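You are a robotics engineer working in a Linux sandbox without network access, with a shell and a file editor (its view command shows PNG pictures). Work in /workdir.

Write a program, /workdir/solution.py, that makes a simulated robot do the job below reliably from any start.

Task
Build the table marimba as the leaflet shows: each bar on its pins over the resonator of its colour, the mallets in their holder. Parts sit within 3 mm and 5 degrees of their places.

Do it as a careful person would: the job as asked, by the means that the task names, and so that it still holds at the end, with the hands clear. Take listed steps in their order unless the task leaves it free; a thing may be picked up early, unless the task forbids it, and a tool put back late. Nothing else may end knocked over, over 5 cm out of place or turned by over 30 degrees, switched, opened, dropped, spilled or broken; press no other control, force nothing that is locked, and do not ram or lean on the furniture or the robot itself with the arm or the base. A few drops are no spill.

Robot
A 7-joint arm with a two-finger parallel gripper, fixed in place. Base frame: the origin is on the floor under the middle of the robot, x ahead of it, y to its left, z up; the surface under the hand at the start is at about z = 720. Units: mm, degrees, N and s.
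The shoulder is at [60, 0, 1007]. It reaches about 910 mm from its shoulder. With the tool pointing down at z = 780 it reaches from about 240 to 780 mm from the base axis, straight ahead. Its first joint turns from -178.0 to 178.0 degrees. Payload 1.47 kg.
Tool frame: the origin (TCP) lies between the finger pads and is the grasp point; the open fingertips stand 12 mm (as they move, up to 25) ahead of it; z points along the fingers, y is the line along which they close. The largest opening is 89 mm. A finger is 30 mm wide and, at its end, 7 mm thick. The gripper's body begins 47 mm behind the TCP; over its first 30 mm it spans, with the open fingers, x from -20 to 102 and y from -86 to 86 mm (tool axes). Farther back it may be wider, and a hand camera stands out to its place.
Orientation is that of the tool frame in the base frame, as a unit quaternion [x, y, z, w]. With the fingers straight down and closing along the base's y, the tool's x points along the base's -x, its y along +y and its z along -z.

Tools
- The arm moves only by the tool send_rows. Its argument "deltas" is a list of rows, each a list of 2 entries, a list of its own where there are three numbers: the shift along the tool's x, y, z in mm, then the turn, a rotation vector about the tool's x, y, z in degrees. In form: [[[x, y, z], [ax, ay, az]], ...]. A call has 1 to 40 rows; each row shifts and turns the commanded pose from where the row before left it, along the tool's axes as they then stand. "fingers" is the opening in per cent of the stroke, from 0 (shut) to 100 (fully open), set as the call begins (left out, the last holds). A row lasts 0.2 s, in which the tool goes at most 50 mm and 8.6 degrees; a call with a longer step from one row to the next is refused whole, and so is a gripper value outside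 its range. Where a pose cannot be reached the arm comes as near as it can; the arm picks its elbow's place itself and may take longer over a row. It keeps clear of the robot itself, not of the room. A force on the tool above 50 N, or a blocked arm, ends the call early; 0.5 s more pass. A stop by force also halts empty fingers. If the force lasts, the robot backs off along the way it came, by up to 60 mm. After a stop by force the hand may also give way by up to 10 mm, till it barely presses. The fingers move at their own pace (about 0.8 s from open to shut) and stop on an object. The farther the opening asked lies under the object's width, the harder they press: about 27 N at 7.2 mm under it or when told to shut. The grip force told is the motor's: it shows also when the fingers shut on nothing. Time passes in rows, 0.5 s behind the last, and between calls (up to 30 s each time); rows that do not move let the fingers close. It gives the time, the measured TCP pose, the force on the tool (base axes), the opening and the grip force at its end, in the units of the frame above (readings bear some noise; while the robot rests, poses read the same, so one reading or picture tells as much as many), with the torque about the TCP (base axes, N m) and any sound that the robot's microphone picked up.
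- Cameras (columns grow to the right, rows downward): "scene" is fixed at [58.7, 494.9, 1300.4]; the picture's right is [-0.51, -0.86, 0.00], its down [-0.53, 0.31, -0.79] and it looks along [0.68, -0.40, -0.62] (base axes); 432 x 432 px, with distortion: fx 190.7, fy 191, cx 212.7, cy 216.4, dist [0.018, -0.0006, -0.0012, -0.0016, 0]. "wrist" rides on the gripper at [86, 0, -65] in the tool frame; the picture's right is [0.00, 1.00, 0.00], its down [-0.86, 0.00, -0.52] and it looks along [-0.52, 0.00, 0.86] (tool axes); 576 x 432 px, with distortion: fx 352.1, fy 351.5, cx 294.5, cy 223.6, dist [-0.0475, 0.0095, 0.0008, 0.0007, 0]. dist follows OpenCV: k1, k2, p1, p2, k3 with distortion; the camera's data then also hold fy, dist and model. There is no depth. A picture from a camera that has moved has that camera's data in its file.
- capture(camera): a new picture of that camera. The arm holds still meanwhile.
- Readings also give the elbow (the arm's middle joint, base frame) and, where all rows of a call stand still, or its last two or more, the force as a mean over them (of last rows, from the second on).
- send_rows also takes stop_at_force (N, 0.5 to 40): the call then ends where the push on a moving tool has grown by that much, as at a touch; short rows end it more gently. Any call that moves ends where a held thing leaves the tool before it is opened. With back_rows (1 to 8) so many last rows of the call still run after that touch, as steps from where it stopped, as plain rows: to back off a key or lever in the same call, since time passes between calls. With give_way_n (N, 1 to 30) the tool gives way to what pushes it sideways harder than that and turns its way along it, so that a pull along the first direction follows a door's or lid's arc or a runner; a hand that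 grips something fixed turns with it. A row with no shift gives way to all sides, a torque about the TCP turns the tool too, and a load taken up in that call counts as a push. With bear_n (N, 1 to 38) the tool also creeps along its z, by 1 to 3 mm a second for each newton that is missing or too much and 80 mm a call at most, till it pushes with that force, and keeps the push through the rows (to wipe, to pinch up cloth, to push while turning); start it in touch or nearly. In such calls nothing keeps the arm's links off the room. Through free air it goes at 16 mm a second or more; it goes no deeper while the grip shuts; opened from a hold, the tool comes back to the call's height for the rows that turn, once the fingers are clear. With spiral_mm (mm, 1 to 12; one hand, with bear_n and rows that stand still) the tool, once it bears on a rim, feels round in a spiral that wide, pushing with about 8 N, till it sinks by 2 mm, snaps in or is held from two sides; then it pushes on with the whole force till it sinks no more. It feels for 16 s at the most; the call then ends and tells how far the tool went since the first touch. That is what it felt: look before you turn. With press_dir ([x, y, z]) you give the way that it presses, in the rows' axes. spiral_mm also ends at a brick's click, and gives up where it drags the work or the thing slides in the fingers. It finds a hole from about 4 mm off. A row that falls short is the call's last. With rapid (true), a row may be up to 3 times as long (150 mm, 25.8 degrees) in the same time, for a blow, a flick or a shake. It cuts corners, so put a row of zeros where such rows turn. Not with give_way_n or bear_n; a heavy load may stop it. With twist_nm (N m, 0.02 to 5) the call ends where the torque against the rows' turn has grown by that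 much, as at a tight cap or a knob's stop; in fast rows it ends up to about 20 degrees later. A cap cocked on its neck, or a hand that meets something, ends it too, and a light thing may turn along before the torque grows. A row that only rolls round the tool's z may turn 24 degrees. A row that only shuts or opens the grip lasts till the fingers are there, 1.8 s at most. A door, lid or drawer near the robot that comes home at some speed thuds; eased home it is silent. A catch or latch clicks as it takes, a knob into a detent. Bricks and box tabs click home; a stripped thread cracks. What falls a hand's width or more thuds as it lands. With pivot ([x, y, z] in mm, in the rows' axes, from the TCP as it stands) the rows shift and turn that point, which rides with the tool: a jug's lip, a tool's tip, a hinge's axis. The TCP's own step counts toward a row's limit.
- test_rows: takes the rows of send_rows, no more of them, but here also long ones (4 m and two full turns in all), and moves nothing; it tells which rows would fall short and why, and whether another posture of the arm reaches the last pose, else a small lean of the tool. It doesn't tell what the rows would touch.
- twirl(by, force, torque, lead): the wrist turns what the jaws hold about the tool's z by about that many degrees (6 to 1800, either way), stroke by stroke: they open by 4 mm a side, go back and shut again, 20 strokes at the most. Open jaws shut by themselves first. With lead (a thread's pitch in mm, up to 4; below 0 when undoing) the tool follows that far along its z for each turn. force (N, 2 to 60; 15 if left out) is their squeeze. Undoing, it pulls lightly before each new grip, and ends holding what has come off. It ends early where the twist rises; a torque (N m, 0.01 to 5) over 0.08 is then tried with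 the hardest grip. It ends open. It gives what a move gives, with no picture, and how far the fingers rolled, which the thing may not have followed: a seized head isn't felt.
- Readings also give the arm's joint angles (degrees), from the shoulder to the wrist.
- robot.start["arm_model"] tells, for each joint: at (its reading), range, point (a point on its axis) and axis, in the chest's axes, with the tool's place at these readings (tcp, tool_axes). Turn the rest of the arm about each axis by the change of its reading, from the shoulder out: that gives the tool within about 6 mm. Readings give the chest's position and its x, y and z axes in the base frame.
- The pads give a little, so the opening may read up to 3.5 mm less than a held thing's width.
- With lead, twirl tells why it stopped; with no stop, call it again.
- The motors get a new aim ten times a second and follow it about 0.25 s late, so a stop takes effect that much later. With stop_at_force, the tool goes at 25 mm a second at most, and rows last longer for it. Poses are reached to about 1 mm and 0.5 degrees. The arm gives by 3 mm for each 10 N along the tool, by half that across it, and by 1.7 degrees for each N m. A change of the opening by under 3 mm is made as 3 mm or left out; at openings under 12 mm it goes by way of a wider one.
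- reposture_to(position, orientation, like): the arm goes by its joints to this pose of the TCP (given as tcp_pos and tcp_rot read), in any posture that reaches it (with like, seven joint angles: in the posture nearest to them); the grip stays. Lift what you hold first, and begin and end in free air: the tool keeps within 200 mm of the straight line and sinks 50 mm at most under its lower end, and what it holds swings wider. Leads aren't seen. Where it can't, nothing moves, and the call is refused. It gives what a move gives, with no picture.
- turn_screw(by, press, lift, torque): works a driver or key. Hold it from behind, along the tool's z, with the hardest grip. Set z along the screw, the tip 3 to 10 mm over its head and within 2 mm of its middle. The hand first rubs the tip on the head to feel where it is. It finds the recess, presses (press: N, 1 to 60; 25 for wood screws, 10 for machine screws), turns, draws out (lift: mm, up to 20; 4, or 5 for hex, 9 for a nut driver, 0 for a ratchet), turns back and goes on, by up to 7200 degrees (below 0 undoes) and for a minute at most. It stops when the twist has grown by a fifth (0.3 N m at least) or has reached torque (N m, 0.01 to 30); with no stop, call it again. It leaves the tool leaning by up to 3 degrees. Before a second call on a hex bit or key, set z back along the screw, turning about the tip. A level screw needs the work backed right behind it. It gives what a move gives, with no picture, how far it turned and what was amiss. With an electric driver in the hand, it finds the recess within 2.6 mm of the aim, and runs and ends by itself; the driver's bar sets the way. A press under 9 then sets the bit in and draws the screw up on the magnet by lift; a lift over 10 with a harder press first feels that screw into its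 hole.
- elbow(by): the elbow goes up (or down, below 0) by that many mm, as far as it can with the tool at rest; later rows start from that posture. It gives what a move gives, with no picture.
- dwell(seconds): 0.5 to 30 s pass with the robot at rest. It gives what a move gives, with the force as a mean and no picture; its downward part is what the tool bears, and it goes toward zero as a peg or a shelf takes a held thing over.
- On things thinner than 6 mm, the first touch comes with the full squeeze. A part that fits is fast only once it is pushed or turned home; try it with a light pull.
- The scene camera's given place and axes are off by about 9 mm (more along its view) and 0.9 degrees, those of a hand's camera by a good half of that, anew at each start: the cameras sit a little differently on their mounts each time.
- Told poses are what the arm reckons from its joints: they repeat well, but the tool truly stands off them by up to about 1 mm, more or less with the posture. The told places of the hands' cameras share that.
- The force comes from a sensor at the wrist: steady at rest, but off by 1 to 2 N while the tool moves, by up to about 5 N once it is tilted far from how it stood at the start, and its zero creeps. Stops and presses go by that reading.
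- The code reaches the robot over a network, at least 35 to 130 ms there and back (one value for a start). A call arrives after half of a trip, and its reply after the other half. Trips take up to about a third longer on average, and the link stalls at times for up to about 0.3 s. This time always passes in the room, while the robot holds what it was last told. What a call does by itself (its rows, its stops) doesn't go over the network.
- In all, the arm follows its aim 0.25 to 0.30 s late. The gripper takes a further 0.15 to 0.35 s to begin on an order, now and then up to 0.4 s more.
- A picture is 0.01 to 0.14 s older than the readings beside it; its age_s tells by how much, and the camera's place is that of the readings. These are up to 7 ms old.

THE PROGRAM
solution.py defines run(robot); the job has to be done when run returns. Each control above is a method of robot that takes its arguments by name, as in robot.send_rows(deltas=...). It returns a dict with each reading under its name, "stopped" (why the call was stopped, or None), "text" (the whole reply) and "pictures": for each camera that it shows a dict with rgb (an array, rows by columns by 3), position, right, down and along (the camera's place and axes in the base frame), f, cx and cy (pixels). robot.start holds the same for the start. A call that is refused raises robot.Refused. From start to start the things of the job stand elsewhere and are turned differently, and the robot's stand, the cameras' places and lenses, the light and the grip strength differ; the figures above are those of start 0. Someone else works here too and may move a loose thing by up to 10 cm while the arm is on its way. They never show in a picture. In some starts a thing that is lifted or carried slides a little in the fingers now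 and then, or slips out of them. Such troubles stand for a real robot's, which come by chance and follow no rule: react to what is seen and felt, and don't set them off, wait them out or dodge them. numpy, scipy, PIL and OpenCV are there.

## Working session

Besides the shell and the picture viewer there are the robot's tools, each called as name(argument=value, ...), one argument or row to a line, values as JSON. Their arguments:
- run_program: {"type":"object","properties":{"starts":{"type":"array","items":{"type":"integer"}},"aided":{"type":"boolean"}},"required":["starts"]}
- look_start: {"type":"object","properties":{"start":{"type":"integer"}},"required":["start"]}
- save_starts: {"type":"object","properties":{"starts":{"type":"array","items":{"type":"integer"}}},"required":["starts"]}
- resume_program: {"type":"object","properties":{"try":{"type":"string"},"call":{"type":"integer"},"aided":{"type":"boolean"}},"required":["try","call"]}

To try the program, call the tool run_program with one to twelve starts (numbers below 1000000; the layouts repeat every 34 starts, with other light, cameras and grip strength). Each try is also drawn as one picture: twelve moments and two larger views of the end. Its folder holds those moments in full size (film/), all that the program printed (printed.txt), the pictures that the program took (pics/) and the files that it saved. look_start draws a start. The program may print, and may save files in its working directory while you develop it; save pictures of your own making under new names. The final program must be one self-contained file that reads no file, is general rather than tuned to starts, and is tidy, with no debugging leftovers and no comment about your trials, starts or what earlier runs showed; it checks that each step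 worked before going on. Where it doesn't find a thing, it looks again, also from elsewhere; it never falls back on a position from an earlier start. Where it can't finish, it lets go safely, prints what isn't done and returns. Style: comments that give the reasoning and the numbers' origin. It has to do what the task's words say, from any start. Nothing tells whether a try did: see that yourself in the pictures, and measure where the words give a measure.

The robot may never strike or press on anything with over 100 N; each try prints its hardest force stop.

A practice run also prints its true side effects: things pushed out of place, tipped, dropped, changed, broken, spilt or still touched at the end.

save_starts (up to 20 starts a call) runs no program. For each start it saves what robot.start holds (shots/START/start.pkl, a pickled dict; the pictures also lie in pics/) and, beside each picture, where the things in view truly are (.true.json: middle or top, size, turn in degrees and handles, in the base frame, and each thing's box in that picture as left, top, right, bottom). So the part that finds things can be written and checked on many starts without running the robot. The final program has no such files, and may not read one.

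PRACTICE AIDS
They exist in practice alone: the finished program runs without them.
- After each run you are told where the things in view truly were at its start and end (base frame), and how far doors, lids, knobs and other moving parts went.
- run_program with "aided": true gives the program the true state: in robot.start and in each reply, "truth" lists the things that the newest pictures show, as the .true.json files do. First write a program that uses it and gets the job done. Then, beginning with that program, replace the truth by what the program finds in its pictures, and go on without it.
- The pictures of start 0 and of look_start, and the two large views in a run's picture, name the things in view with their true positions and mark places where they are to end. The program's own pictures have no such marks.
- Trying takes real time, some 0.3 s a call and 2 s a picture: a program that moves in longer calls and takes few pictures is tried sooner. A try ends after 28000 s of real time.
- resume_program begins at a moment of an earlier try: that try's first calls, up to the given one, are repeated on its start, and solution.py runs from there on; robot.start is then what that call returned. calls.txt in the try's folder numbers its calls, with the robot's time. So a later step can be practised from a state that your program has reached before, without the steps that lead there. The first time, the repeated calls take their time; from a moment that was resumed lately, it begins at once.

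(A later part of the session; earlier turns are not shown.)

```bash
cd /workdir && ls && wc -l src/* && cat build.sh mk.sh && cat src/a_geometry.py src/b_shapes.py
```

```text
build.sh
marimba.py
mk.sh
pics
runs
shots
solution.py
src
start0
tmp
   156 src/a_geometry.py
   251 src/b_shapes.py
   323 src/c_seeing.py
   202 src/d_finding.py
   167 src/e_arm.py
   178 src/f_grips.py
   598 src/g_job.py
  1875 total
#!/bin/bash
cd /workdir; cat src/[a-z]_*.py > ${1:-marimba.py}
#!/bin/bash
cd /workdir; ./build.sh; cat marimba.py tmp/debug.py > solution.py; python -m pyflakes marimba.py 2>/dev/null; python -c "import marimba"
"""Builds the table marimba: resonators, front panel, pin rails, bars, mallets, in the leaflet's order.

Every part is a known solid. Colour says roughly where it is; fitting its edges to the wrist camera's
pictures says where it is to a few tenths of a millimetre, on the table, in the fingers and in its place.
Grips are chosen by trying the hand's shape against everything seen. Parts are lowered by feel.
Units are mm, degrees and N. A pose is a 4 x 4 matrix in the base frame unless said otherwise.
"""
import collections
import itertools

import cv2
import numpy as np
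from scipy.spatial.transform import Rotation

# ---------------------------------------------------------------------------------------------- geometry

X, Y, Z = np.eye(3)


def rot(vector):
    """The rotation matrix of a rotation vector in degrees."""
    return cv2.Rodrigues(np.radians(np.asarray(vector, float)))[0]


def rot_vector(matrix):
    return Rotation.from_matrix(matrix).as_rotvec(degrees=True)


def pose(place=(0, 0, 0), axes=np.eye(3)):
    matrix = np.eye(4)
    matrix[:3, :3], matrix[:3, 3] = axes, place
    return matrix


def turn(vector):
    return pose(axes=rot(vector))


def inverse(matrix):
    return pose(-matrix[:3, :3].T @ matrix[:3, 3], matrix[:3, :3].T)


def apply(matrix, points):
    """Carries points (n, 3) by one pose, or by each of a stack of poses."""
    return np.asarray(points, float) @ np.swapaxes(matrix[..., :3, :3], -1, -2) + (
        matrix[..., None, :3, 3] if matrix.ndim > 2 else matrix[:3, 3])


def nudge(matrix, shift, vector=(0, 0, 0)):
    """The pose shifted, and turned about its own origin, along the base's axes."""
    return pose(matrix[:3, 3] + shift, rot(vector) @ matrix[:3, :3])


def difference(start, end):
    """The shift and the turn, along the base's axes, that nudge start into end."""
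    return end[:3, 3] - start[:3, 3], rot_vector(end[:3, :3] @ start[:3, :3].T)


def apart(one, other):
    return tuple(np.linalg.norm(part) for part in difference(one, other))


def unit(vectors):
    return vectors / (np.linalg.norm(vectors, axis=-1, keepdims=True) + 1e-12)


def angle(one, other):
    return np.degrees(np.arccos(np.clip(unit(one) @ unit(other), -1, 1)))


class Boxes:
    """A set of oriented boxes: what hides things from the camera and what the hand may hit."""

    def __init__(self, middle, axes, half):
        self.middle, self.axes, self.half = middle, axes, half

    @staticmethod
    def of(spans):
        """From rows of (x0, x1, y0, y1, z0, z1)."""
        spans = np.array(spans, float).reshape(-1, 3, 2)
        return Boxes(spans.mean(2), np.tile(np.eye(3), (len(spans), 1, 1)), np.ptp(spans, axis=2) / 2)

    @staticmethod
    def join(sets):
        sets = [Boxes.of([])] + list(sets)
        return Boxes(*(np.concatenate([getattr(s, field) for s in sets]) for field in ("middle", "axes", "half")))

    def at(self, matrix):
        return Boxes(apply(matrix, self.middle), matrix[:3, :3] @ self.axes, self.half)

    def pick(self, which):
        return Boxes(self.middle[which], self.axes[which], self.half[which])

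    def grown(self, by):
        return Boxes(self.middle, self.axes, self.half + by)

    def lowest(self, poses):
        """The height of the lowest point, with the set carried to a pose or to each of many."""
        reach = (abs(poses[..., None, 2:3, :3] @ self.axes)[..., 0, :] * self.half).sum(-1)
        return (apply(poses, self.middle)[..., 2] - reach).min(-1)

    def tops_near(self, point, within):
        """The heights of the boxes that reach within so many mm of a point, seen from above."""
        span = np.einsum("mij,mj->mi", abs(self.axes), self.half)
        return (self.middle + span)[(abs(self.middle - point) < span + within)[:, :2].all(1), 2]

    def hide(self, eye, points):
        """Which points lie behind a box. Boxes are shrunk a little so that none hides its own surface."""
        if not len(points):
            return np.zeros(0, bool)
        rays = points - eye
        way = unit(rays.mean(0))
        to_box = self.middle - eye
        spread = np.arccos(np.clip(unit(rays) @ way, -1, 1)).max()
        size = np.arcsin(np.minimum(np.linalg.norm(self.half, axis=1) / np.linalg.norm(to_box, axis=1), 1))
        near = self.pick((np.arccos(np.clip(unit(to_box) @ way, -1, 1)) < spread + size) | (size > 1.5))
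        origin = np.einsum("mi,mij->mj", eye - near.middle, near.axes)[:, None]
        along = rays @ near.axes + 1e-9
        half = near.half[:, None] - 0.3
        one, other = (-half - origin) / along, (half - origin) / along
        enter, leave = np.minimum(one, other).max(2), np.maximum(one, other).min(2)
        return ((enter < leave) & (enter < 1) & (leave > 0)).any(0)

    def gaps(self, others, poses, far=25.0):
        """For this set carried to each of the poses, the least gap to the others (below 0: overlap).

        The gap is the widest one along the 15 separating axes of two boxes, so it never overstates.
        """
        poses = np.asarray(poses).reshape(-1, 4, 4)
        least = np.full(len(poses), float(far))
        middle = apply(poses, self.middle)
        radius = np.linalg.norm(self.half, axis=1)
        if not len(poses) or not len(others.middle):
            return least
        span = np.einsum("mij,mj->mi", abs(others.axes), others.half) + radius.max() + far
        others = others.pick(((others.middle + span > middle.min((0, 1))) &
                              (others.middle - span < middle.max((0, 1)))).all(1))
        local = np.einsum("nkmi,mij->nkmj", middle[:, :, None] - others.middle, others.axes)
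        outside = np.linalg.norm(np.maximum(abs(local) - others.half, 0), axis=3)
        n, k, m = np.nonzero(outside < radius[:, None] + far)
        t, a, b = local[n, k, m], others.half[m], self.half[k]
        r = np.swapaxes(others.axes[m], 1, 2) @ poses[n, :3, :3] @ self.axes[k]
        size = abs(r)
        gap = np.maximum((abs(t) - a - np.einsum("nij,nj->ni", size, b)).max(1),
                         (abs(np.einsum("ni,nij->nj", t, r)) - b - np.einsum("ni,nij->nj", a, size)).max(1))
        for i, j in itertools.product(range(3), repeat=2):
            i1, i2, j1, j2 = (i + 1) % 3, (i + 2) % 3, (j + 1) % 3, (j + 2) % 3
            length = np.hypot(r[:, i1, j], r[:, i2, j])
            cross = (abs(t[:, i2] * r[:, i1, j] - t[:, i1] * r[:, i2, j])
                     - a[:, i1] * size[:, i2, j] - a[:, i2] * size[:, i1, j]
                     - b[:, j1] * size[:, i, j2] - b[:, j2] * size[:, i, j1])
            gap = np.where(length > 0.01, np.maximum(gap, cross / np.maximum(length, 0.01)), gap)
        np.minimum.at(least, n, gap)
        return least


# ------------------------------------------------------------------------------------------------ shapes
# The kit's sizes are measured, by edge fits to pictures from many sides; they hold to about 0.2 mm.

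COLOURS = ["red", "orange", "yellow", "green", "teal", "blue", "purple"]    # the leaflet's order, left to right
PAINTS = COLOURS + ["rosewood", "mahogany", "pale", "felt", "black", "grey", "paper"]


class Shape:
    """A solid as the camera sees it (edges, painted spots) and as the hand meets it (boxes)."""

    def __init__(self, step):
        self.step = step        # spacing of the sample points on edges
        self.edges = []         # rows: point, tangent, the two faces' normals, 1 if it shows only as an outline
        self.spots = []         # rows: point, normal, index of the paint
        self.boxes = []

    def line(self, start, end, one=Z, other=Z, outline=False):
        start, end = np.array(start, float), np.array(end, float)
        count = max(1, round(np.linalg.norm(end - start) / self.step))
        for share in (np.arange(count) + 1) / (count + 1):
            self.edges.append(np.r_[start + share * (end - start), unit(end - start), one, other, outline])

    def loop(self, corners, normal=Z):
        for start, end in zip(corners, np.roll(corners, -1, 0)):
            self.line(start, end, normal, normal)

    def loft(self, rings, ends=(True, True), smooth=False):
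        """The edges of a solid through rings of corners, given from the top down and anticlockwise."""
        rings = np.array(rings, float)
        ahead = np.roll(rings, -1, 1)
        sides = unit(np.cross(rings[1:] + ahead[1:] - rings[:-1] - ahead[:-1], (ahead - rings)[:-1]))
        faces = [np.tile(Z, (rings.shape[1], 1)), *sides, np.tile(-Z, (rings.shape[1], 1))]
        for level, corner in np.ndindex(rings.shape[:2]):
            last = level == len(rings) - 1
            if (level or ends[0]) and (not last or ends[1]):
                self.line(rings[level, corner], ahead[level, corner],
                          faces[level][corner], faces[level + 1][corner], smooth)
            if not last:
                self.line(rings[level, corner], rings[level + 1, corner],
                          sides[level, corner], sides[level, corner - 1], smooth)

    def block(self, x0, x1, y0, y1, z0, z1, foot=True):
        self.boxes.append((x0, x1, y0, y1, z0, z1))
        self.loft([oblong(x0, x1, y0, y1, z1), oblong(x0, x1, y0, y1, z0)], (True, foot))

    def paint(self, name, xs, ys, zs, normal=Z):
        for point in itertools.product(xs, ys, zs):
            self.spots.append(np.r_[point, normal, PAINTS.index(name)])

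    def paint_round(self, name, half, across, zs):
        """Spots on the four sides of a square tube."""
        for side in (1, -1):
            self.paint(name, [side * half], across, zs, side * X)
            self.paint(name, across, [side * half], zs, side * Y)

    def done(self):
        self.edges, self.spots = np.array(self.edges), np.array(self.spots).reshape(-1, 7)
        self.boxes = Boxes.of(self.boxes)
        self.corners = np.array(list(itertools.product(*zip(self.edges[:, :3].min(0), self.edges[:, :3].max(0)))))
        return self


def oblong(x0, x1, y0, y1, z):
    return np.array([(x0, y0, z), (x1, y0, z), (x1, y1, z), (x0, y1, z)], float)


def square(half, z, y=0):
    return oblong(-half, half, y - half, y + half, z)


def circle(radius, z, x=0, y=0, corners=12):
    way = np.arange(corners) * 2 * np.pi / corners
    return np.c_[x + radius * np.cos(way), y + radius * np.sin(way), np.full(corners, z)]


# The frame's origin is on the table, under its middle hole; x points away from the player and y to the left.
TABLE_Z = 720.0         # as the task says; the fit refines it
TRAY_TOP, RACK_TOP, WALL_TOP, DOWEL_TOP, SLOT_FLOOR, HOLDER_TOP = 9.0, 124.0, 130.0, 141.0, 76.0, 87.0
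PITCH = 45.0            # of holes, pins and bars
SLOT_X = -66.0
RAIL_X, RAIL_SLOPE = 40.0, 0.06     # the rails lie at x = +-(40 + 0.06 y)
RAIL_HOLE = 172.3
HOLDER_X, HOLDER_Y, HOLDER_DEPTH = 24.0, -197.0, 30.0


def frame_shape():
    shape = Shape(7)
    for side in (1, -1):
        inner, outer = side * 165.2, side * 178.8
        shape.boxes.append((-77.7, 77.7, *sorted((inner, outer)), 47, WALL_TOP))
        shape.loft([oblong(-77.7, 77.7, *sorted((inner, outer)), z) for z in (WALL_TOP, 47)], (True, False))
        slot = [(SLOT_X + dx, y, WALL_TOP) for dx, y in ((-3.8, inner), (-3.8, side * 170), (3.8, side * 170),
                                                         (3.8, inner))]
        for start, end in zip(slot, slot[1:]):
            shape.line(start, end)
        for x in (1, -1):
            shape.boxes.append((*sorted((x * 50, x * 78)), *sorted((inner, outer)), TRAY_TOP, 47))
            dowel = x * (RAIL_X + RAIL_SLOPE * side * 172)
            shape.boxes.append((dowel - 3.5, dowel + 3.5, side * 172 - 3.5, side * 172 + 3.5, WALL_TOP, DOWEL_TOP))
            shape.line((x * 24.95, 0, RACK_TOP), (x * 24.95, inner, RACK_TOP), Z, x * X)
        shape.loop(circle(4.5, HOLDER_TOP, side * HOLDER_X, HOLDER_Y))
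        shape.paint("mahogany", (-55, -15, 15, 70), [side * 172], [WALL_TOP])
        shape.paint("grey", (-30, 0), (side * 40, side * 90), [TRAY_TOP])
    for hole in range(-3, 4):
        shape.loop(square(13.6, RACK_TOP, hole * PITCH))
        shape.paint("mahogany", (-19, 19), [hole * PITCH], [RACK_TOP])
    shape.paint("mahogany", [0], np.arange(-2.5, 3) * PITCH, [RACK_TOP])
    shape.boxes += [(-25, 25, -165, 165, RACK_TOP - 7, RACK_TOP), (55, 63, -165, 165, 81, 100)]
    shape.block(-39.8, 39.8, -208, -178.8, 52, HOLDER_TOP)
    return shape.done()


def tray_boxes():
    """The table and the kit's tray, which holds the frame in corner blocks, about the frame's origin."""
    spans = [(-330, 480, -700, 700, -60, 0), (-230, 110, -450, 440, -10, TRAY_TOP),
             (-7, 37, 218, 427, 0, 39), (-7, 37, -392, -238, 0, 39), (-70, 30, -443, -417, 0, 39)]     # stands
    for x in (-88, -173):
        spans += [(x - 4, x + 4, 217, 425, 0, 16), (x - 4, x + 4, -394, -238, 0, 16)]    # ribs under the bars
    for x, y in itertools.product((1, -1), repeat=2):
        spans.append((*sorted((x * 64, x * 86)), *sorted((y * 164, y * 187)), 0, 19))    # corner blocks
        spans.append((*sorted((-124 + x * 3.5, -124 + x * 10)), y * 125 - 16, y * 125 + 6, 0, 24))  # panel's clips
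    return Boxes.of(spans)


COLLAR, TAPER = 13.5, 16.0


def resonator_shape(colour):
    """A square tube with a blunt point; the origin is in the middle of the collar's top, whose edges are bevelled."""
    length = 105 - 8 * COLOURS.index(colour)
    shape = Shape(4.5)
    shape.loft([square(15.7, 0), square(15.7, -COLLAR)])
    shape.loft([square(13, -COLLAR), square(13, TAPER - length), square(4, -length)], (False, True))
    shape.loop(square(10.25, 0))
    shape.boxes = [(-16, 16, -16, 16, -COLLAR, 0), (-13, 13, -13, 13, TAPER - length, -COLLAR),
                   (-8, 8, -8, 8, 7 - length, TAPER - length), (-4, 4, -4, 4, -length, 7 - length)]
    shape.paint(colour, (-13, 13), (-13, 0, 13), [0])
    shape.paint(colour, [0], (-13, 13), [0])
    shape.paint_round(colour, 16, (-11, 0, 11), [-COLLAR / 2])
    shape.paint_round("pale", 13, (-6, 6), np.linspace(-23, 20 - length, 3))
    shape.length, shape.ends = length, np.outer((-COLLAR, TAPER - length), Z)
    return shape.done()


def bar_shape(colour):
    """Lies along x; the origin is its middle."""
    rank = COLOURS.index(colour)
    half, hole = 85.6 - 4.82 * rank, RAIL_X + RAIL_SLOPE * PITCH * (3 - rank)
    shape = Shape(6)
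    shape.block(-half, half, -13.9, 13.9, -6, 6)
    for end, side in itertools.product((1, -1), repeat=2):
        shape.loop(circle(3.55, side * 6, end * hole, corners=10), side * Z)
        shape.line((end * 12.5, -14, side * 6), (end * 12.5, 14, side * 6), side * Z, side * Z)
        shape.paint(colour, [end * 7], (-8, 0, 8), [side * 6], side * Z)
        shape.paint(colour, [end * 7], [side * 14], [0], side * Y)
        shape.paint("rosewood", (end * 21, end * (half - 7)), (-8, 8), [side * 6], side * Z)
        shape.paint("rosewood", (end * 21, end * (half - 7)), [side * 14], [0], side * Y)
    shape.length, shape.ends = 2 * half, np.outer((hole, -hole), X)
    return shape.done()


PIN = 19.0      # how far a pin stands out of its rail


def rail_shape():
    """Lies along x; the origin is the middle of the wood."""
    shape = Shape(8)
    shape.block(-184, 184, -7, 7, -7, 7)
    shape.loop(oblong(-151, 151, -4, 4, 7.6))       # a strip of felt
    for end in (1, -1):
        shape.loop(circle(4.2, 7, end * RAIL_HOLE))
        shape.paint("pale", (end * 160, end * 180), [0], [7])
        shape.paint("pale", np.arange(-160, 161, 40), [end * 7], [0], end * Y)
    for x in np.arange(-3, 4) * PITCH * RAIL_HOLE / 172:
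        shape.loft([circle(2.05, z, x, corners=10) for z in (6 + PIN, 7.6)], smooth=True)
        shape.boxes.append((x - 1.4, x + 1.4, -1.4, 1.4, 7, 6 + PIN))
    shape.paint("felt", np.r_[np.arange(-3, 3) * PITCH + 15, np.arange(-3, 3) * PITCH + 30], [0], [7])
    shape.length, shape.ends = 368, np.outer((RAIL_HOLE, -RAIL_HOLE), X)
    return shape.done()


def panel_shape():
    """Stands along x on its long edge; the origin is its middle. Both faces bear the same inlay."""
    shape = Shape(8)
    shape.block(-168.9, 168.9, -3.05, 3.05, -24, 24)
    for side in (1, -1):
        shape.paint("pale", np.linspace(-160, 160, 12), [0], [side * 24], side * Z)
    shape.length, shape.ends = 338, np.outer((167, -167), X)
    return shape.done()


def mallet_shape():
    """A pointed 7 mm stick under a barrel-shaped head; the origin is the head's middle."""
    shape = Shape(9)
    shape.loft([circle(radius, z, corners=16) for radius, z in
                ((5.2, 11.5), (9.5, 10), (11.9, 6.2), (11.9, -6.5), (9.5, -10))], smooth=True)
    shape.loft([circle(radius, z, corners=16) for radius, z in ((3.5, -12), (3.5, -144.5), (1.5, -147))],
               (False, True), smooth=True)
    shape.boxes = [(-8, 8, -8, 8, -10, 10), (-11, 11, -4.5, 4.5, -6.5, 6.5), (-4.5, 4.5, -11, 11, -6.5, 6.5),
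                   (-2.4, 2.4, -2.4, 2.4, -147, -12)]
    shape.paint("black", (-5, 5), (-5, 5), [12])
    shape.paint_round("black", 11.5, [0], (-4, 4))
    shape.paint_round("pale", 3.5, [0], np.linspace(-30, -110, 4))
    shape.length, shape.ends = 159, np.outer([-118], Z)
    return shape.done()


def leaflet_shape():
    """An A3 sheet on a stand; the origin is the middle of its lower edge and z runs up the sheet."""
    shape = Shape(12)
    shape.loop(np.array([(0, -210, 0), (0, 210, 0), (0, 210, 297), (0, -210, 297)]), -X)
    shape.paint("paper", [0], np.linspace(-200, 200, 15), (4, 75), -X)
    shape.paint("paper", [0], (-206, 206), np.linspace(20, 200, 6), -X)
    shape.boxes = [(0, 60, -212, 212, -5, 300)]
    return shape.done()


LEAFLET_LEAN = 28.5


FRAME, LEAFLET, TRAY, NOTHING = frame_shape(), leaflet_shape(), tray_boxes(), Boxes.of([])
BESIDE_TRAY = Boxes.of([(-330, 400, 465, 700, 0, 100), (-330, 400, -700, -460, 0, 100)])    # other things may lie here


def fingertip(opening):
    """How far the fingertips stand ahead of the TCP: they ride on 55 mm links, from 12 mm when open to 25."""
    return np.sqrt(55 ** 2 - (opening / 2 - 9.04) ** 2) - 29.64


def finger_boxes(opening):
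    """Each finger is a 7 mm plate with a narrower backing, a knuckle and a link (tool frame)."""
    tip, spans = fingertip(opening), []
    for side in (1, -1):
        for half, inner, outer, front, back in ((16, 0, 7, 2.5, 38), (13, 0, 7, 0, 2.5), (9, 7, 12.5, 10.5, 42),
                                                (14, 0, 21, 38, 58), (8, 10, 33, 48, 62), (8, 10, 43, 60, 90)):
            spans.append((-half, half, *sorted((side * (opening / 2 + inner), side * (opening / 2 + outer))),
                          tip - back, tip - front))
    return Boxes.of(spans)


# The palm, the wrist, the box on the palm's back and the camera on its bracket, which slants by 31 degrees.
PALM = Boxes.join([Boxes.of([(-30, 30, -57, 57, -90, -47), (-39, 39, -55, 55, -170, -90),
                             (-50, 50, -58, 58, -310, -170), (-62, -30, -19, 19, -128, -84)]),
                   Boxes.of([(-16, 16, -17, 17, -42, -8), (-78, -16, -8, 8, -37, -22)]).at(
                       pose((86.25, 0, -64.65), rot(-31.12 * Y)))])


def hand_boxes(opening):
    return Boxes.join([finger_boxes(opening), PALM])
```

```bash
cd /workdir && cat src/f_grips.py
```

```text
# ------------------------------------------------------------------------------------------------- grips

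STEEPEST = 66       # the tool's greatest tilt, in degrees: flatter, the hand meets the table
LOOK_BACK = 75      # how far back from a grip the camera looks at the part: it is then in the picture's middle
LIFT = 45           # takes a part out of the tray's deepest socket, 30 mm
HOVER = 12          # how high a part is held over what takes it, for a look
LET_GO = 6          # the fingers open by this much to let go: 3 mm a side fits between collars, 13 mm apart


def grips_on(shape, block, across, anchors, depths):
    """Grips on two opposite faces of a block of a shape (a row for Boxes.of), which close along axis across.

    The fingertips pass each of the anchors by each of the depths, from all sides round that axis.
    Gives the width, the tool's poses in the part's frame and a cost that falls with the pads' hold.
    """
    block, closing = np.reshape(block, (3, 2)), np.eye(3)[across]
    width = np.ptp(block[across])
    square_on = np.c_[np.cross(closing, -Z), closing, -Z] if across < 2 else np.c_[Y, Z, X]
    turns = [square_on @ rot(tilt * Y) @ rot(flip * Z) for tilt in range(0, 360, 10) for flip in (0, 180)]
    offsets = lattice((-7, 0, 7), [0], np.array(depths) - fingertip(width))
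    holds = (spread_over(anchors, turns)[:, None] @ spread_over(offsets, [np.eye(3)])).reshape(-1, 4, 4)
    face = lattice(*([0] if axis == across else np.arange(low + 1, high, 2) for axis, (low, high) in enumerate(block)))
    local = np.einsum("nki,nij->nkj", face - holds[:, None, :3, 3], holds[:, :3, :3]) - fingertip(width) * Z
    touched = (abs(local[..., 0]) < 15) & (local[..., 2] < 0) & (local[..., 2] > -30)
    area = 4.0 * touched.sum(1) + 1e-6
    lever = np.linalg.norm(4 * touched @ face / area[:, None] - shape.corners.mean(0), axis=1)
    cost = 250 / area + (lever / 60) ** 2 + 0.1 * np.tile(abs(offsets[:, 0]) > 0, len(holds) // len(offsets))
    able = area > 50
    able[able] = hand_boxes(width + 1).gaps(shape.boxes, holds[able], 1) > 0
    return width, holds[able], cost[able]


def grips(part):
    """The families of grips on a part."""
    shape = part.shape
    if part.kind == "resonator":
        tube = (-13, 13, -13, 13, TAPER - shape.length, -COLLAR)
        return ([grips_on(shape, (-16, 16, -16, 16, -COLLAR, 0), across, [-6 * Z], (0, 3, 6, 10)) for across in (0, 1)] +
                [grips_on(shape, tube, across, [-32 * Z, -48 * Z], (0, 6)) for across in (0, 1)])
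    if part.kind == "bar":
        half = shape.length / 2
        return [grips_on(shape, (-half, half, -14, 14, -6, 6), 1, np.outer((0, -18, 18, -36, 36), X),
                         (-3.8, -1, 1, 3))]
    if part.kind == "rail":
        return [grips_on(shape, (-184, 184, -7, 7, -7, 7), 1, np.outer((0, -40, 40), X), (-3.4, -1.5, 1, 3.5))]
    if part.kind == "panel":
        board = (-169, 169, -3, 3, -24, 24)
        return [grips_on(shape, board, 1, np.outer((0, -40, 40), X), (-6, 0)),
                grips_on(shape, board, 2, [0 * X], (1,))]
    width, holds, cost = grips_on(shape, (-12, 12, -12, 12, -12, 12), 0, [0 * Z], (8, 14))
    rolls = range(0, 180, 30)           # a mallet's head is round
    return [(width, np.concatenate([turn(roll * Z) @ holds for roll in rolls]), np.tile(cost, len(rolls)))]


def seats(part, frame, side):
    """The poses in which a part is in its place, all alike to the eye. Of twins, side 1 is the farther one."""
    y = PITCH * (3 - COLOURS.index(part.colour)) if part.colour in COLOURS else 0
    place, yaw, symmetry = {
        "resonator": ((0, y, RACK_TOP + COLLAR), 0, 90),
        "panel": ((SLOT_X, 0, SLOT_FLOOR + 24), 90, 180),
        "rail": ((side * RAIL_X, 0, WALL_TOP + 7), 90 - side * np.degrees(np.arctan(RAIL_SLOPE)), 180),
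        "bar": ((0, y, WALL_TOP + 14 + 6), 0, 180),
        "mallet": ((side * HOLDER_X, HOLDER_Y, HOLDER_TOP - HOLDER_DEPTH + 147), 0, 30)}[part.kind]
    turns = [rot((yaw + more) * Z) @ rot(flip * X) for more in range(0, 360, symmetry)
             for flip in ((0, 180) if part.kind == "panel" else (0,))]
    return frame @ spread_over([place], turns)


def way_in(part):
    """How far a part goes down from where it first meets what takes it, to its seat."""
    return {"resonator": part.shape.length - COLLAR, "panel": WALL_TOP - SLOT_FLOOR, "rail": DOWEL_TOP - WALL_TOP,
            "bar": PIN, "mallet": HOLDER_DEPTH}[part.kind]


def tilts(poses):
    return np.degrees(np.arccos(np.clip(-poses[..., 2, 2], -1, 1)))


class Planner:
    """Chooses how to grip a part so that the hand is free where it takes it and where it puts it."""

    def __init__(self, arm, fixed, loose, unknown):
        self.arm, self.fixed, self.loose, self.unknown = arm, fixed, loose, unknown

    def crowding(self, paths, opening):
        """A cost for how near the hand comes to things along each path (n, k, 4, 4); infinite if too near.

        The fingers go by feel, so at a price they may come close to fixed things. Loose things, which a
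        touch topples, and the hand's bulk, which is less well known, get more room.
        """
        fingers = finger_boxes(opening)
        hand = Boxes.join([fingers.pick(fingers.middle[:, 2] > -15), fingers.pick(fingers.middle[:, 2] <= -15).grown(2),
                           PALM.grown(3)])
        gaps = np.full((2, len(paths)), 20.0)
        for k in range(paths.shape[1]):
            for gap, boxes in zip(gaps, (self.fixed, self.loose)):
                able = (gaps[0] > 0.3) & (gaps[1] > 2.5)
                gap[able] = np.minimum(gap[able], hand.gaps(boxes, paths[able, k], 20))
        able = (gaps[0] > 0.3) & (gaps[1] > 2.5)
        cost = np.full(len(paths), np.inf)
        cost[able] = (1.5 * np.exp((1.3 - gaps[0, able]) / 2) + 4 * (gaps[0, able] < 1.3) +
                      3 * np.exp((2.5 - gaps[1, able]) / 4) + 0.5 * (hand.gaps(self.unknown, paths[able, 0], 1) < 0))
        return cost

    def strain(self, path):
        """A cost for the arm's posture along a path; infinite if it cannot follow it or the forearm hits."""
        joints = self.arm.posture(path)
        if joints is None or self.arm.forearm(joints[0]).gaps(Boxes.join([self.fixed, self.loose]), np.eye(4))[0] < 10:
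            return np.inf
        spare = np.minimum(joints - self.arm.limits[:, 0], self.arm.limits[:, 1] - joints).min()
        return np.exp(-spare / 8) + 0.3 * (joints[0, 6] / 170) ** 2 + abs(joints[0, 2]) / 70

    def takings(self, at, width, holds):
        """For each grip on a part at a pose: its path (grip, way down, way up), its cost and the best opening."""
        tools = at @ holds
        paths = np.stack([tools @ pose(-back * Z) for back in (0, LOOK_BACK / 3, 2 * LOOK_BACK / 3, LOOK_BACK)] +
                         [pose(up * Z) @ tools for up in (LIFT / 2, LIFT)], 1)
        cost, openings = np.where(tilts(tools) < STEEPEST, (tilts(tools) / 40) ** 2, np.inf), np.full(len(holds), 14.0)
        able = np.isfinite(cost)
        cost[able] += self.crowding(paths[able][:, [0, 4, 5]], width) / 2
        able = np.isfinite(cost)
        # Seven millimetres a side forgive any error of sight; where room is short, half of that will do.
        wide, narrow = (self.crowding(paths[able, :4], width + more) / 2 for more in (14, 7))
        cost[able] += np.minimum(wide, narrow + 0.5)
        openings[able] = np.where(wide < narrow + 0.5, 14, 7)
        return paths, cost, width + openings

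    def puttings(self, goals, drops, rise, width, holds):
        """For each grip and each goal: the cost, and the least of the drops that leaves the fingers room."""
        tools = goals[None] @ holds[:, None]
        cost, drop = np.full(tools.shape[:2], np.inf), np.zeros(tools.shape[:2])
        able = tilts(tools) < STEEPEST
        for height in drops:
            paths = np.stack([pose(up * Z) @ tools[able] for up in (height, height + 25, rise)], 1)
            trial = np.full_like(cost, np.inf)
            trial[able] = self.crowding(paths, width + LET_GO) + (tilts(tools[able]) / 40) ** 2 + (height > 0) + height / 8
            drop[trial < cost] = height
            cost = np.minimum(cost, trial)
        return cost, drop

    def choose(self, at, families, places):
        """The cheapest Plan to bring a part from a pose (None: it is in the hand) to one of its Places, or None."""
        options, (goals, drops, rise, watch, _) = [], places
        for width, holds, cost in families:
            able = (tilts(goals[None] @ holds[:, None]) < STEEPEST).any(1)
            holds, cost = holds[able], cost[able]
            paths, openings = [None] * len(holds), np.zeros(len(holds))
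            if at is not None:
                paths, taking, openings = self.takings(at, width, holds)
                cost = cost + taking
            able = np.argsort(cost)[:min(400, np.isfinite(cost).sum())]
            putting, drop = self.puttings(goals, drops, rise, width, holds[able])
            for row, goal in zip(*np.nonzero(np.isfinite(putting))):
                k = able[row]
                options.append(Plan(cost[k] + putting[row, goal], width, openings[k], holds[k], paths[k], goals[goal],
                                    drop[row, goal]))
        best, strains = None, {}
        for plan in sorted(options, key=lambda option: option.cost)[:1500]:
            if best and plan.cost > best.cost - 0.1:
                break
            tool = plan.goal @ plan.hold
            cost = plan.cost + 3 * self.fixed.hide(apply(raised(tool, rise), MOUNT[:3, 3]), watch).any()
            for path in ([] if at is None else [plan.path[[0, 3, 5]]]) + [np.array([tool, raised(tool, rise)])]:
                key = np.r_[path[0, :3, 3] / 12, path[0, :3, :3].ravel() * 20].round().tobytes()    # near poses share it
                if key not in strains and cost < np.inf:
                    strains[key] = self.strain(path)
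                cost += strains.get(key, np.inf)
            if cost < (best.cost if best else np.inf):
                best = plan._replace(cost=cost)
        return best


Plan = collections.namedtuple("Plan", "cost width opening hold path goal drop")
# Where a part may go, the heights it may drop from, the height of the way in, points that the camera should
# see from there, and whether that is its seat.
Places = collections.namedtuple("Places", "goals drops rise watch final")
```

```bash
cd /workdir && sed -n 1,330p src/g_job.py
```

```text
# --------------------------------------------------------------------------------------------------- job

# Views of the kit about the frame's origin: the camera's place, the point it looks at and its yaw. Together they
# show the tray and the table round it twice over, and the frame from four sides.
SURVEY = [((-80, 330, 450), (-60, 350, 20), 0), ((-10, 430, 400), (-30, 360, 20), 70), ((-30, 230, 370), (0, 60, 110), 90),
          ((-130, 0, 390), (20, 0, 110), 135), ((-110, 0, 410), (-150, 0, 20), 0), ((-30, -230, 370), (0, -60, 110), -90),
          ((-10, -410, 420), (-30, -340, 20), -70), ((-80, -320, 450), (-60, -340, 20), 0)]
# The same for checking the work: from both ends and from the front.
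INSPECTION = [((-60, 200, 400), (0, 50, 130), 60), ((-130, 0, 390), (10, 0, 120), 135), ((-60, -250, 420), (0, -90, 130), -60)]


def viewpoint(eye, target, yaw):
    """The tool's pose that has the camera look from eye at target, the picture's top towards yaw."""
    along = unit(np.subtract(target, eye))
    right = unit(np.cross(along, rot(yaw * Z) @ X))
    return pose(eye, np.c_[right, np.cross(along, right), along]) @ inverse(MOUNT)


class Job:
    def __init__(self, robot):
        self.robot, self.arm, self.parts = robot, Arm(robot), kit()
        self.frame = self.tray = self.leaflet = None
        self.mount_error = np.eye(4)
        self.held = self.plan = None        # the part in the fingers, and the Plan that says how it is held
        self.overview = []

    # ---- what is where

    def surroundings(self):
        """The boxes of table, tray and leaflet. Till they are found, all up to 200 mm over the table counts."""
        if self.tray is None:
            return Boxes.of([(150, 1200, -700, 700, 0, TABLE_Z + 200)])
        return Boxes.join([TRAY.at(self.tray)] + ([] if self.leaflet is None else [LEAFLET.boxes.at(self.leaflet)]))

    def boxes_of(self, done, without=None):
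        return Boxes.join(part.shape.boxes.at(part.at) for part in self.parts
                          if part.at is not None and part.done == done and part is not without)

    def fixed(self, without=None):
        """The boxes of what stays put: the surroundings, the frame and the parts that are built in."""
        frame = NOTHING if self.frame is None else FRAME.boxes.at(self.frame)
        return Boxes.join([self.surroundings(), frame, self.boxes_of(True, without)])

    def things(self, without=None):
        return Boxes.join([self.fixed(without), self.boxes_of(False, without)])

    def planner(self, part):
        return Planner(self.arm, self.fixed(part), self.boxes_of(False, part), BESIDE_TRAY.at(self.tray))

    def look(self):
        return Picture(self.robot.capture(camera="wrist")["pictures"]["wrist"], self.arm.opening, self.mount_error)

    def look_from(self, views):
        """Pictures from those of the views (eye, target, yaw) that the arm can take, at another yaw if need be."""
        pictures = []
        for eye, target, yaw in views:
            for twist in (0, 30, -30, 60, -60):
                try:
                    self.travel(viewpoint(eye, target, yaw + twist))
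                except Trouble:
                    continue
                pictures.append(self.look())
                break
        return pictures

    def look_all_over(self, shift=(0, 0, 0), twist=0):
        return self.look_from((apply(self.tray, np.add(eye, shift)), apply(self.tray, target), yaw + twist)
                              for eye, target, yaw in SURVEY)

    def find_the_frame(self):
        """Finds the frame from high up, then pins it down together with the camera's seat on the hand."""
        for attempt, (x, y) in enumerate(((520, 0), (520, 200), (520, -200), (400, 0), (620, 0))):
            for picture in self.look_from([((min(x, 540), y, 1270), (x, y, TABLE_Z), 0)]):
                yaws = np.arange(-30, 31, 2.5) if attempt else (-2.5, 0, 2.5)
                at, match = find_frame(picture, pose((x + 30, y, TABLE_Z)), 160, yaws)
                if match.edges > 0.8 and match.count > 150:
                    self.frame = self.tray = pose((*at[:2, 3], TABLE_Z), rot(rot_vector(at[:3, :3])[2] * Z))
                    self.leaflet = find_leaflet(self.frame, [picture])[0]
                    self.overview = [picture] + self.look_all_over()
                    fitted = calibrate(self.frame, self.overview)
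                    if fitted:
                        self.frame, self.mount_error = fitted
                        self.tray = self.frame
                        at, match = find_leaflet(self.frame, self.overview)
                        self.leaflet = at if match.good else None
                        return
        raise Trouble("the frame is not to be seen")

    def track_frame(self, pictures):
        """Measures the frame anew, as it has some 3 mm of play in the tray; what is built in goes with it.

        Seen together with a part it shares that picture's errors, and these drop out. But one picture may show few
        edges across the frame, so it takes several to tell of a larger shift.
        """
        boxes = Boxes.join([self.surroundings(), self.boxes_of(True), self.boxes_of(False)] +
                           ([self.held.shape.boxes.at(self.arm.tool @ inverse(self.plan.hold))] if self.held else []))
        searches = [(WIDE[2:], 0.3, 0.05)] + (len(pictures) > 1) * [((12, 9) + WIDE, 5, 0)]
        fits = []
        for reaches, play, bonus in searches:
            at = fit(FRAME, self.frame, pictures, boxes, reaches, (play, play, 0.5, 0.03, 0.03, play / 6))
            fits.append((Match(FRAME, at, pictures, boxes).edges + bonus, at))
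        edges, at = max(fits, key=lambda pair: pair[0])
        if edges > 0.55:
            shift, vector = difference(self.frame, at)
            before, self.frame = self.frame, nudge(self.frame, shift * (1, 1, 0), vector * Z)
            for part in self.parts:
                if part.done:
                    part.at = self.frame @ inverse(before) @ part.at

    def assign(self, sightings):
        """Gives each part the best of its sightings (part, pose, Match) that no other part has taken."""
        for part, at, _ in sorted(sightings, key=lambda sighting: -sighting[2].score):
            others = Boxes.join(other.shape.boxes.at(other.at) for other in self.parts if other.at is not None)
            if part.at is None and part.shape.boxes.gaps(others, at)[0] > -4:
                part.at = at

    def missing(self):
        return [part for part in self.parts if part.at is None and part is not self.held]

    def locate(self, pictures, around=None, reach=750):
        """Looks in pictures for the parts whose place isn't known."""
        if around is None:
            around = apply(self.tray, (-100, 0, 0))
            self.assign([(part, *seen) for part in self.missing()
                         for seen in packed(part, self.tray, pictures, self.things())])
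        # A part that another one hides matches only once that one is known, so there are several rounds.
        wanted = None
        while wanted != self.missing():
            wanted, things = self.missing(), self.things()
            found = {name: find(part, pictures, things, around, reach)
                     for name, part in {part.name: part for part in wanted}.items()}
            self.assign([(part, *seen) for part in wanted for seen in found[part.name]])

    def look_for(self, part, around):
        """Looks for a part from two sides of where it was last, then all over from ever new places."""
        if part.at is None and around is not None:
            target = np.r_[around[:2], TABLE_Z + 30]
            inward = -unit(target * (1, 1, 0))
            eye = target + inward * max(60, np.linalg.norm(target[:2]) - 580) + 370 * Z
            heading = np.degrees(np.arctan2(target[1], target[0]))
            pictures = self.look_from((eye + side * 70 * np.cross(Z, inward), target, heading - side * 75)
                                      for side in (1, -1))
            self.recheck(pictures, target, 250)
        for shift, twist in (((0, 0, 0), 0), ((-70, 0, 20), 25), ((50, 0, 0), -25)):
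            if part.at is None:
                self.overview = self.look_all_over(shift, twist)
                self.recheck(self.overview, None, 750)
        if part.at is None:
            raise Trouble(f"the {part.name} is not to be seen")

    def recheck(self, pictures, around, reach, closely=None):
        """Checks the loose parts that pictures should show; those that have been moved are looked for in them.

        The part to be checked closely is measured anew even if it seems to be where it was.
        """
        for part in self.parts:
            if part.at is None or part.done or (around is not None and np.linalg.norm(part.at[:3, 3] - around) > reach):
                continue
            boxes = self.things(part)
            views = nearest_views(pictures, part.at[:3, 3], boxes)
            match = Match(part.shape, part.at, views, boxes) if views else None
            if match and match.count > 25 and (part is closely or not match.good):
                # One picture tells height poorly, so unless it clearly says otherwise the height stays as known.
                kept = settle(part, part.at, views, boxes, (5, 5, 0.3, 0.7, 0.7, 6))
                loose = settle(part, part.at, views, boxes, reaches=(12, 9) + WIDE)
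                at, match = loose if loose[1].edges > kept[1].edges + 0.07 else kept
                if match.good:
                    part.at = at
                elif match.score < 0.7:
                    part.at = None
        if pictures and self.missing():
            self.locate(pictures, around, reach)

    # ---- getting about

    def load(self):
        """The boxes of the hand and of what it holds, in the tool's frame."""
        hand = hand_boxes(self.arm.opening)
        return Boxes.join([hand, self.held.shape.boxes.at(inverse(self.plan.hold))]) if self.held else hand

    def free(self, path, things, room):
        """Whether the load keeps that much room along a path, or no less than it has at the path's ends."""
        gaps = self.load().gaps(things, path)
        return gaps.min() > min(room, gaps[0] - 1, gaps[-1] - 1)

    def way_up(self, path, things, height):
        """A pose over the path's last with the load above a height, and the joints there. Nearer in, if need be."""
        last = path[-1]
        lift = max(0.0, height - self.load().lowest(last))
        for inward in (0, 50, 100, 160):
            top = nudge(last, lift * Z - inward * unit(last[:3, 3] * (1, 1, 0)))
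            line = [between(last, top, share) for share in np.linspace(0, 1, 7)]
            joints = self.arm.posture(path + line[3::3])
            if joints is not None and self.free(line, things, 6):
                return top, joints[-1]
        return None, None

    def travel(self, target, then=None):
        """Goes to a pose, over the top of all things, in a posture from which the pose then is in reach too."""
        arm, things = self.arm, self.things()
        far, turned = apart(arm.aim, target)
        ahead = [target] + ([] if then is None else [then])
        if (far < 130 and turned < 20 and all(arm.allows(arm.solve(at, arm.joints)) for at in ahead) and
                self.free([between(arm.aim, target, share) for share in np.linspace(0, 1, 8)], things, 6)):
            return self.arrive(arm.slide(target))
        # The tallest things are the mallets: 170 mm in the tray and 220 mm in their holder.
        tallest = TABLE_Z + (220 if any(part.done and part.kind == "mallet" for part in self.parts) else 170)
        for more, by_home in itertools.product((35, 90, 170), (False, True)):
            end, joints = self.way_up(ahead[::-1], things, tallest + more)
            if end is None:
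                continue
            start = self.way_up([arm.aim], things, tallest + more)[0]
            start = raised(arm.aim, max(0.0, tallest + more - self.load().lowest(arm.aim))) if start is None else start
            stops = [arm.solve(start, arm.joints), joints]
            stops[0] = arm.joints if stops[0] is None else stops[0]
            if by_home:         # a posture with the hand high and pointing down, halfway round
                stops.insert(1, (stops[0] + joints) / 2 * (1, 0, 0, 0, 0, 0, 1) + (0, -10, 0, 90, 0, 80, 0))
            arcs = [[arm.chain(one + share * (other - one))[0] for share in np.linspace(0, 1, 20)]
                    for one, other in zip(stops, stops[1:])]
            if all(self.free(arc, things, 22) for arc in arcs):
                if apart(arm.aim, start)[0] > 3:
                    self.arrive(arm.slide(start, step=40))
                tops = [arc[-1] for arc in arcs[:-1]] + [end]
                if all(arm.swing(top, stop) for top, stop in zip(tops, stops[1:])):
                    return self.arrive(apart(end, target)[0] < 0.1 or arm.slide(target, step=40))
                self.arrive(went=True)
        raise Trouble("there is no free way")

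    def check_hold(self):
        if self.held and self.arm.opening < self.plan.width - 5:
            part, self.held = self.held, None
            part.seen = self.arm.tool[:3, 3]
            raise Trouble(f"the {part.name} slipped out of the fingers")

    def arrive(self, went):
        """Checks a move: the part is still held, nothing was in the way, and the tool is where it should be."""
        self.check_hold()
        far, turned = apart(self.arm.tool, self.arm.aim)
        if far > 2 or turned > 1:       # more than the arm's usual error: it has been told something else
            self.arm.aim = self.arm.tool
        if not went or far > 6 or turned > 3:
            raise Trouble("a move was cut short")

    # ---- taking and putting

    def places(self, part):
        """The Places of a part's seat. Of twins, the first takes the farther seat unless it is at the nearer one."""
        def nearness(other):
            return apply(inverse(self.frame), other.at[:3, 3])[0] if other.at is not None else 0

        taken = [other for other in self.parts if other.name == part.name and other.done and other is not part]
        side = -np.sign(nearness(taken[0])) if taken else 1
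        if not taken and part.at is not None and apart(part.at, seats(part, self.frame, -1)[0])[0] < 15:
            side = -1
        # A tube that is in its hole slides home by itself, so fingers held aslant may let go of it early.
        drops = (0, 5, 10, 15) if part.kind == "resonator" else (0,)
        goals, rise = seats(part, self.frame, side), way_in(part) + HOVER
        point = apply(raised(goals[0], rise), lattice((-6, 6), (-6, 6), [-147])) if part.kind == "mallet" else []
        return Places(goals, drops, rise, point, True)

    def seat_near(self, part, at):
        return min(self.places(part).goals, key=lambda goal: sum(apart(goal, at)))

    def resting_places(self, part):
        """The same for laying a resonator down on bare ground, turned so that a grip at 45 degrees can take it
        and stand it up. The best spot comes first."""
        planner, things, places = self.planner(part), self.things(part), self.places(part)
        spots = lattice(range(-200, 41, 30), (-500, -300, 300, 360, 480, 520), [0])
        spots[:, 2] = np.where(abs(spots[:, 1]) < 440, TRAY_TOP, 0)
        found = []
        for spot in sorted(apply(self.tray, spots), key=lambda spot: np.linalg.norm(spot - part.at[:3, 3])):
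            heading = np.degrees(np.arctan2(spot[1], spot[0]))
            for yaw in heading + np.sign(spot[1]) * np.array((-60, 60, -100, 100, 0)):
                at = pose(spot + 16.5 * Z, rot(yaw * Z) @ rot(-90 * Y))
                if part.shape.boxes.gaps(things.pick(things.middle[:, 2] > TABLE_Z + 5), at)[0] < 10 or not self.bare(part, at):
                    continue
                plan = planner.choose(at, part.grips[:2], places)
                if plan:
                    found.append((plan.cost, at))
                    break
            if len(found) > 3:
                break
        goals = [at @ turn(roll * Z) for _, at in sorted(found, key=lambda pair: pair[0]) for roll in range(0, 360, 90)]
        return Places(np.array(goals).reshape(-1, 4, 4), (0, 4, 8), 40, [], False)

    def bare(self, part, at):
        """Whether the ground under a pose is of one level and looks plain: no edge of anything, nothing unknown."""
        ground = apply(at, lattice([-16.5], range(-24, 25, 6), range(-int(part.shape.length) - 10, 20, 6)))
        on_tray = (abs(apply(inverse(self.tray), ground) - TRAY.middle[1]) < TRAY.half[1] + 1)[:, :2].all(1)
        views = [view for view in self.overview if view.sees(ground + Z, self.things()).all()]
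        if on_tray.any() != on_tray.all() or not views:
            return False
        colours = cv2.remap(views[0].rgb, views[0].project(ground)[0][None], None, cv2.INTER_LINEAR)[0]
        tints = colours / (colours.sum(1, keepdims=True) + 1)       # shadows change the brightness alone
        return np.percentile(abs(tints - np.median(tints, 0)).max(1), 92) < 0.025

    def prepare(self, part):
        """A Plan for a part and its Places: its seat, or just a better place to take it from."""
        part.grips = part.grips or grips(part)
        places = self.places(part)
        plan = self.planner(part).choose(part.at, part.grips[:2], places)
        if part.kind == "resonator" and (plan is None or plan.cost > 10) and part.moves < 2:
            aside = self.resting_places(part)
            other = self.planner(part).choose(part.at, part.grips, aside) if len(aside.goals) else None
            if other and (plan is None or other.cost < plan.cost - 3):
                return other, aside
        if plan is None:
            raise Trouble(f"the hand finds no room to take the {part.name}")
        return plan, places

    def approach(self, part):
        """Plans a grip and brings the hand before it, till a picture from there shows the part where it was planned."""
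        for _ in range(5):
            self.look_for(part, part.seen)
            part.seen, planned = part.at[:3, 3], part.at
            plan, places = self.prepare(part)
            if abs(self.arm.opening - plan.opening) > 3 and self.load().lowest(self.arm.aim) > TABLE_Z + 150:
                self.arm.fingers(plan.opening)
            self.travel(plan.path[3], plan.path[0])
            if abs(self.arm.opening - plan.opening) > 3:
                self.arm.fingers(plan.opening)
            picture = self.look()
            self.recheck([picture], part.seen, 220, part)
            if part.at is None or not Match(part.shape, part.at, [picture], self.things(part)).good:
                part.at = None
                continue
            far, turned = apart(planned, part.at)
            paths, cost, _ = self.planner(part).takings(part.at, plan.width, plan.hold[None])
            if far < 6 and turned < 8 and np.isfinite(cost[0]):
                return plan._replace(path=paths[0]), places
```

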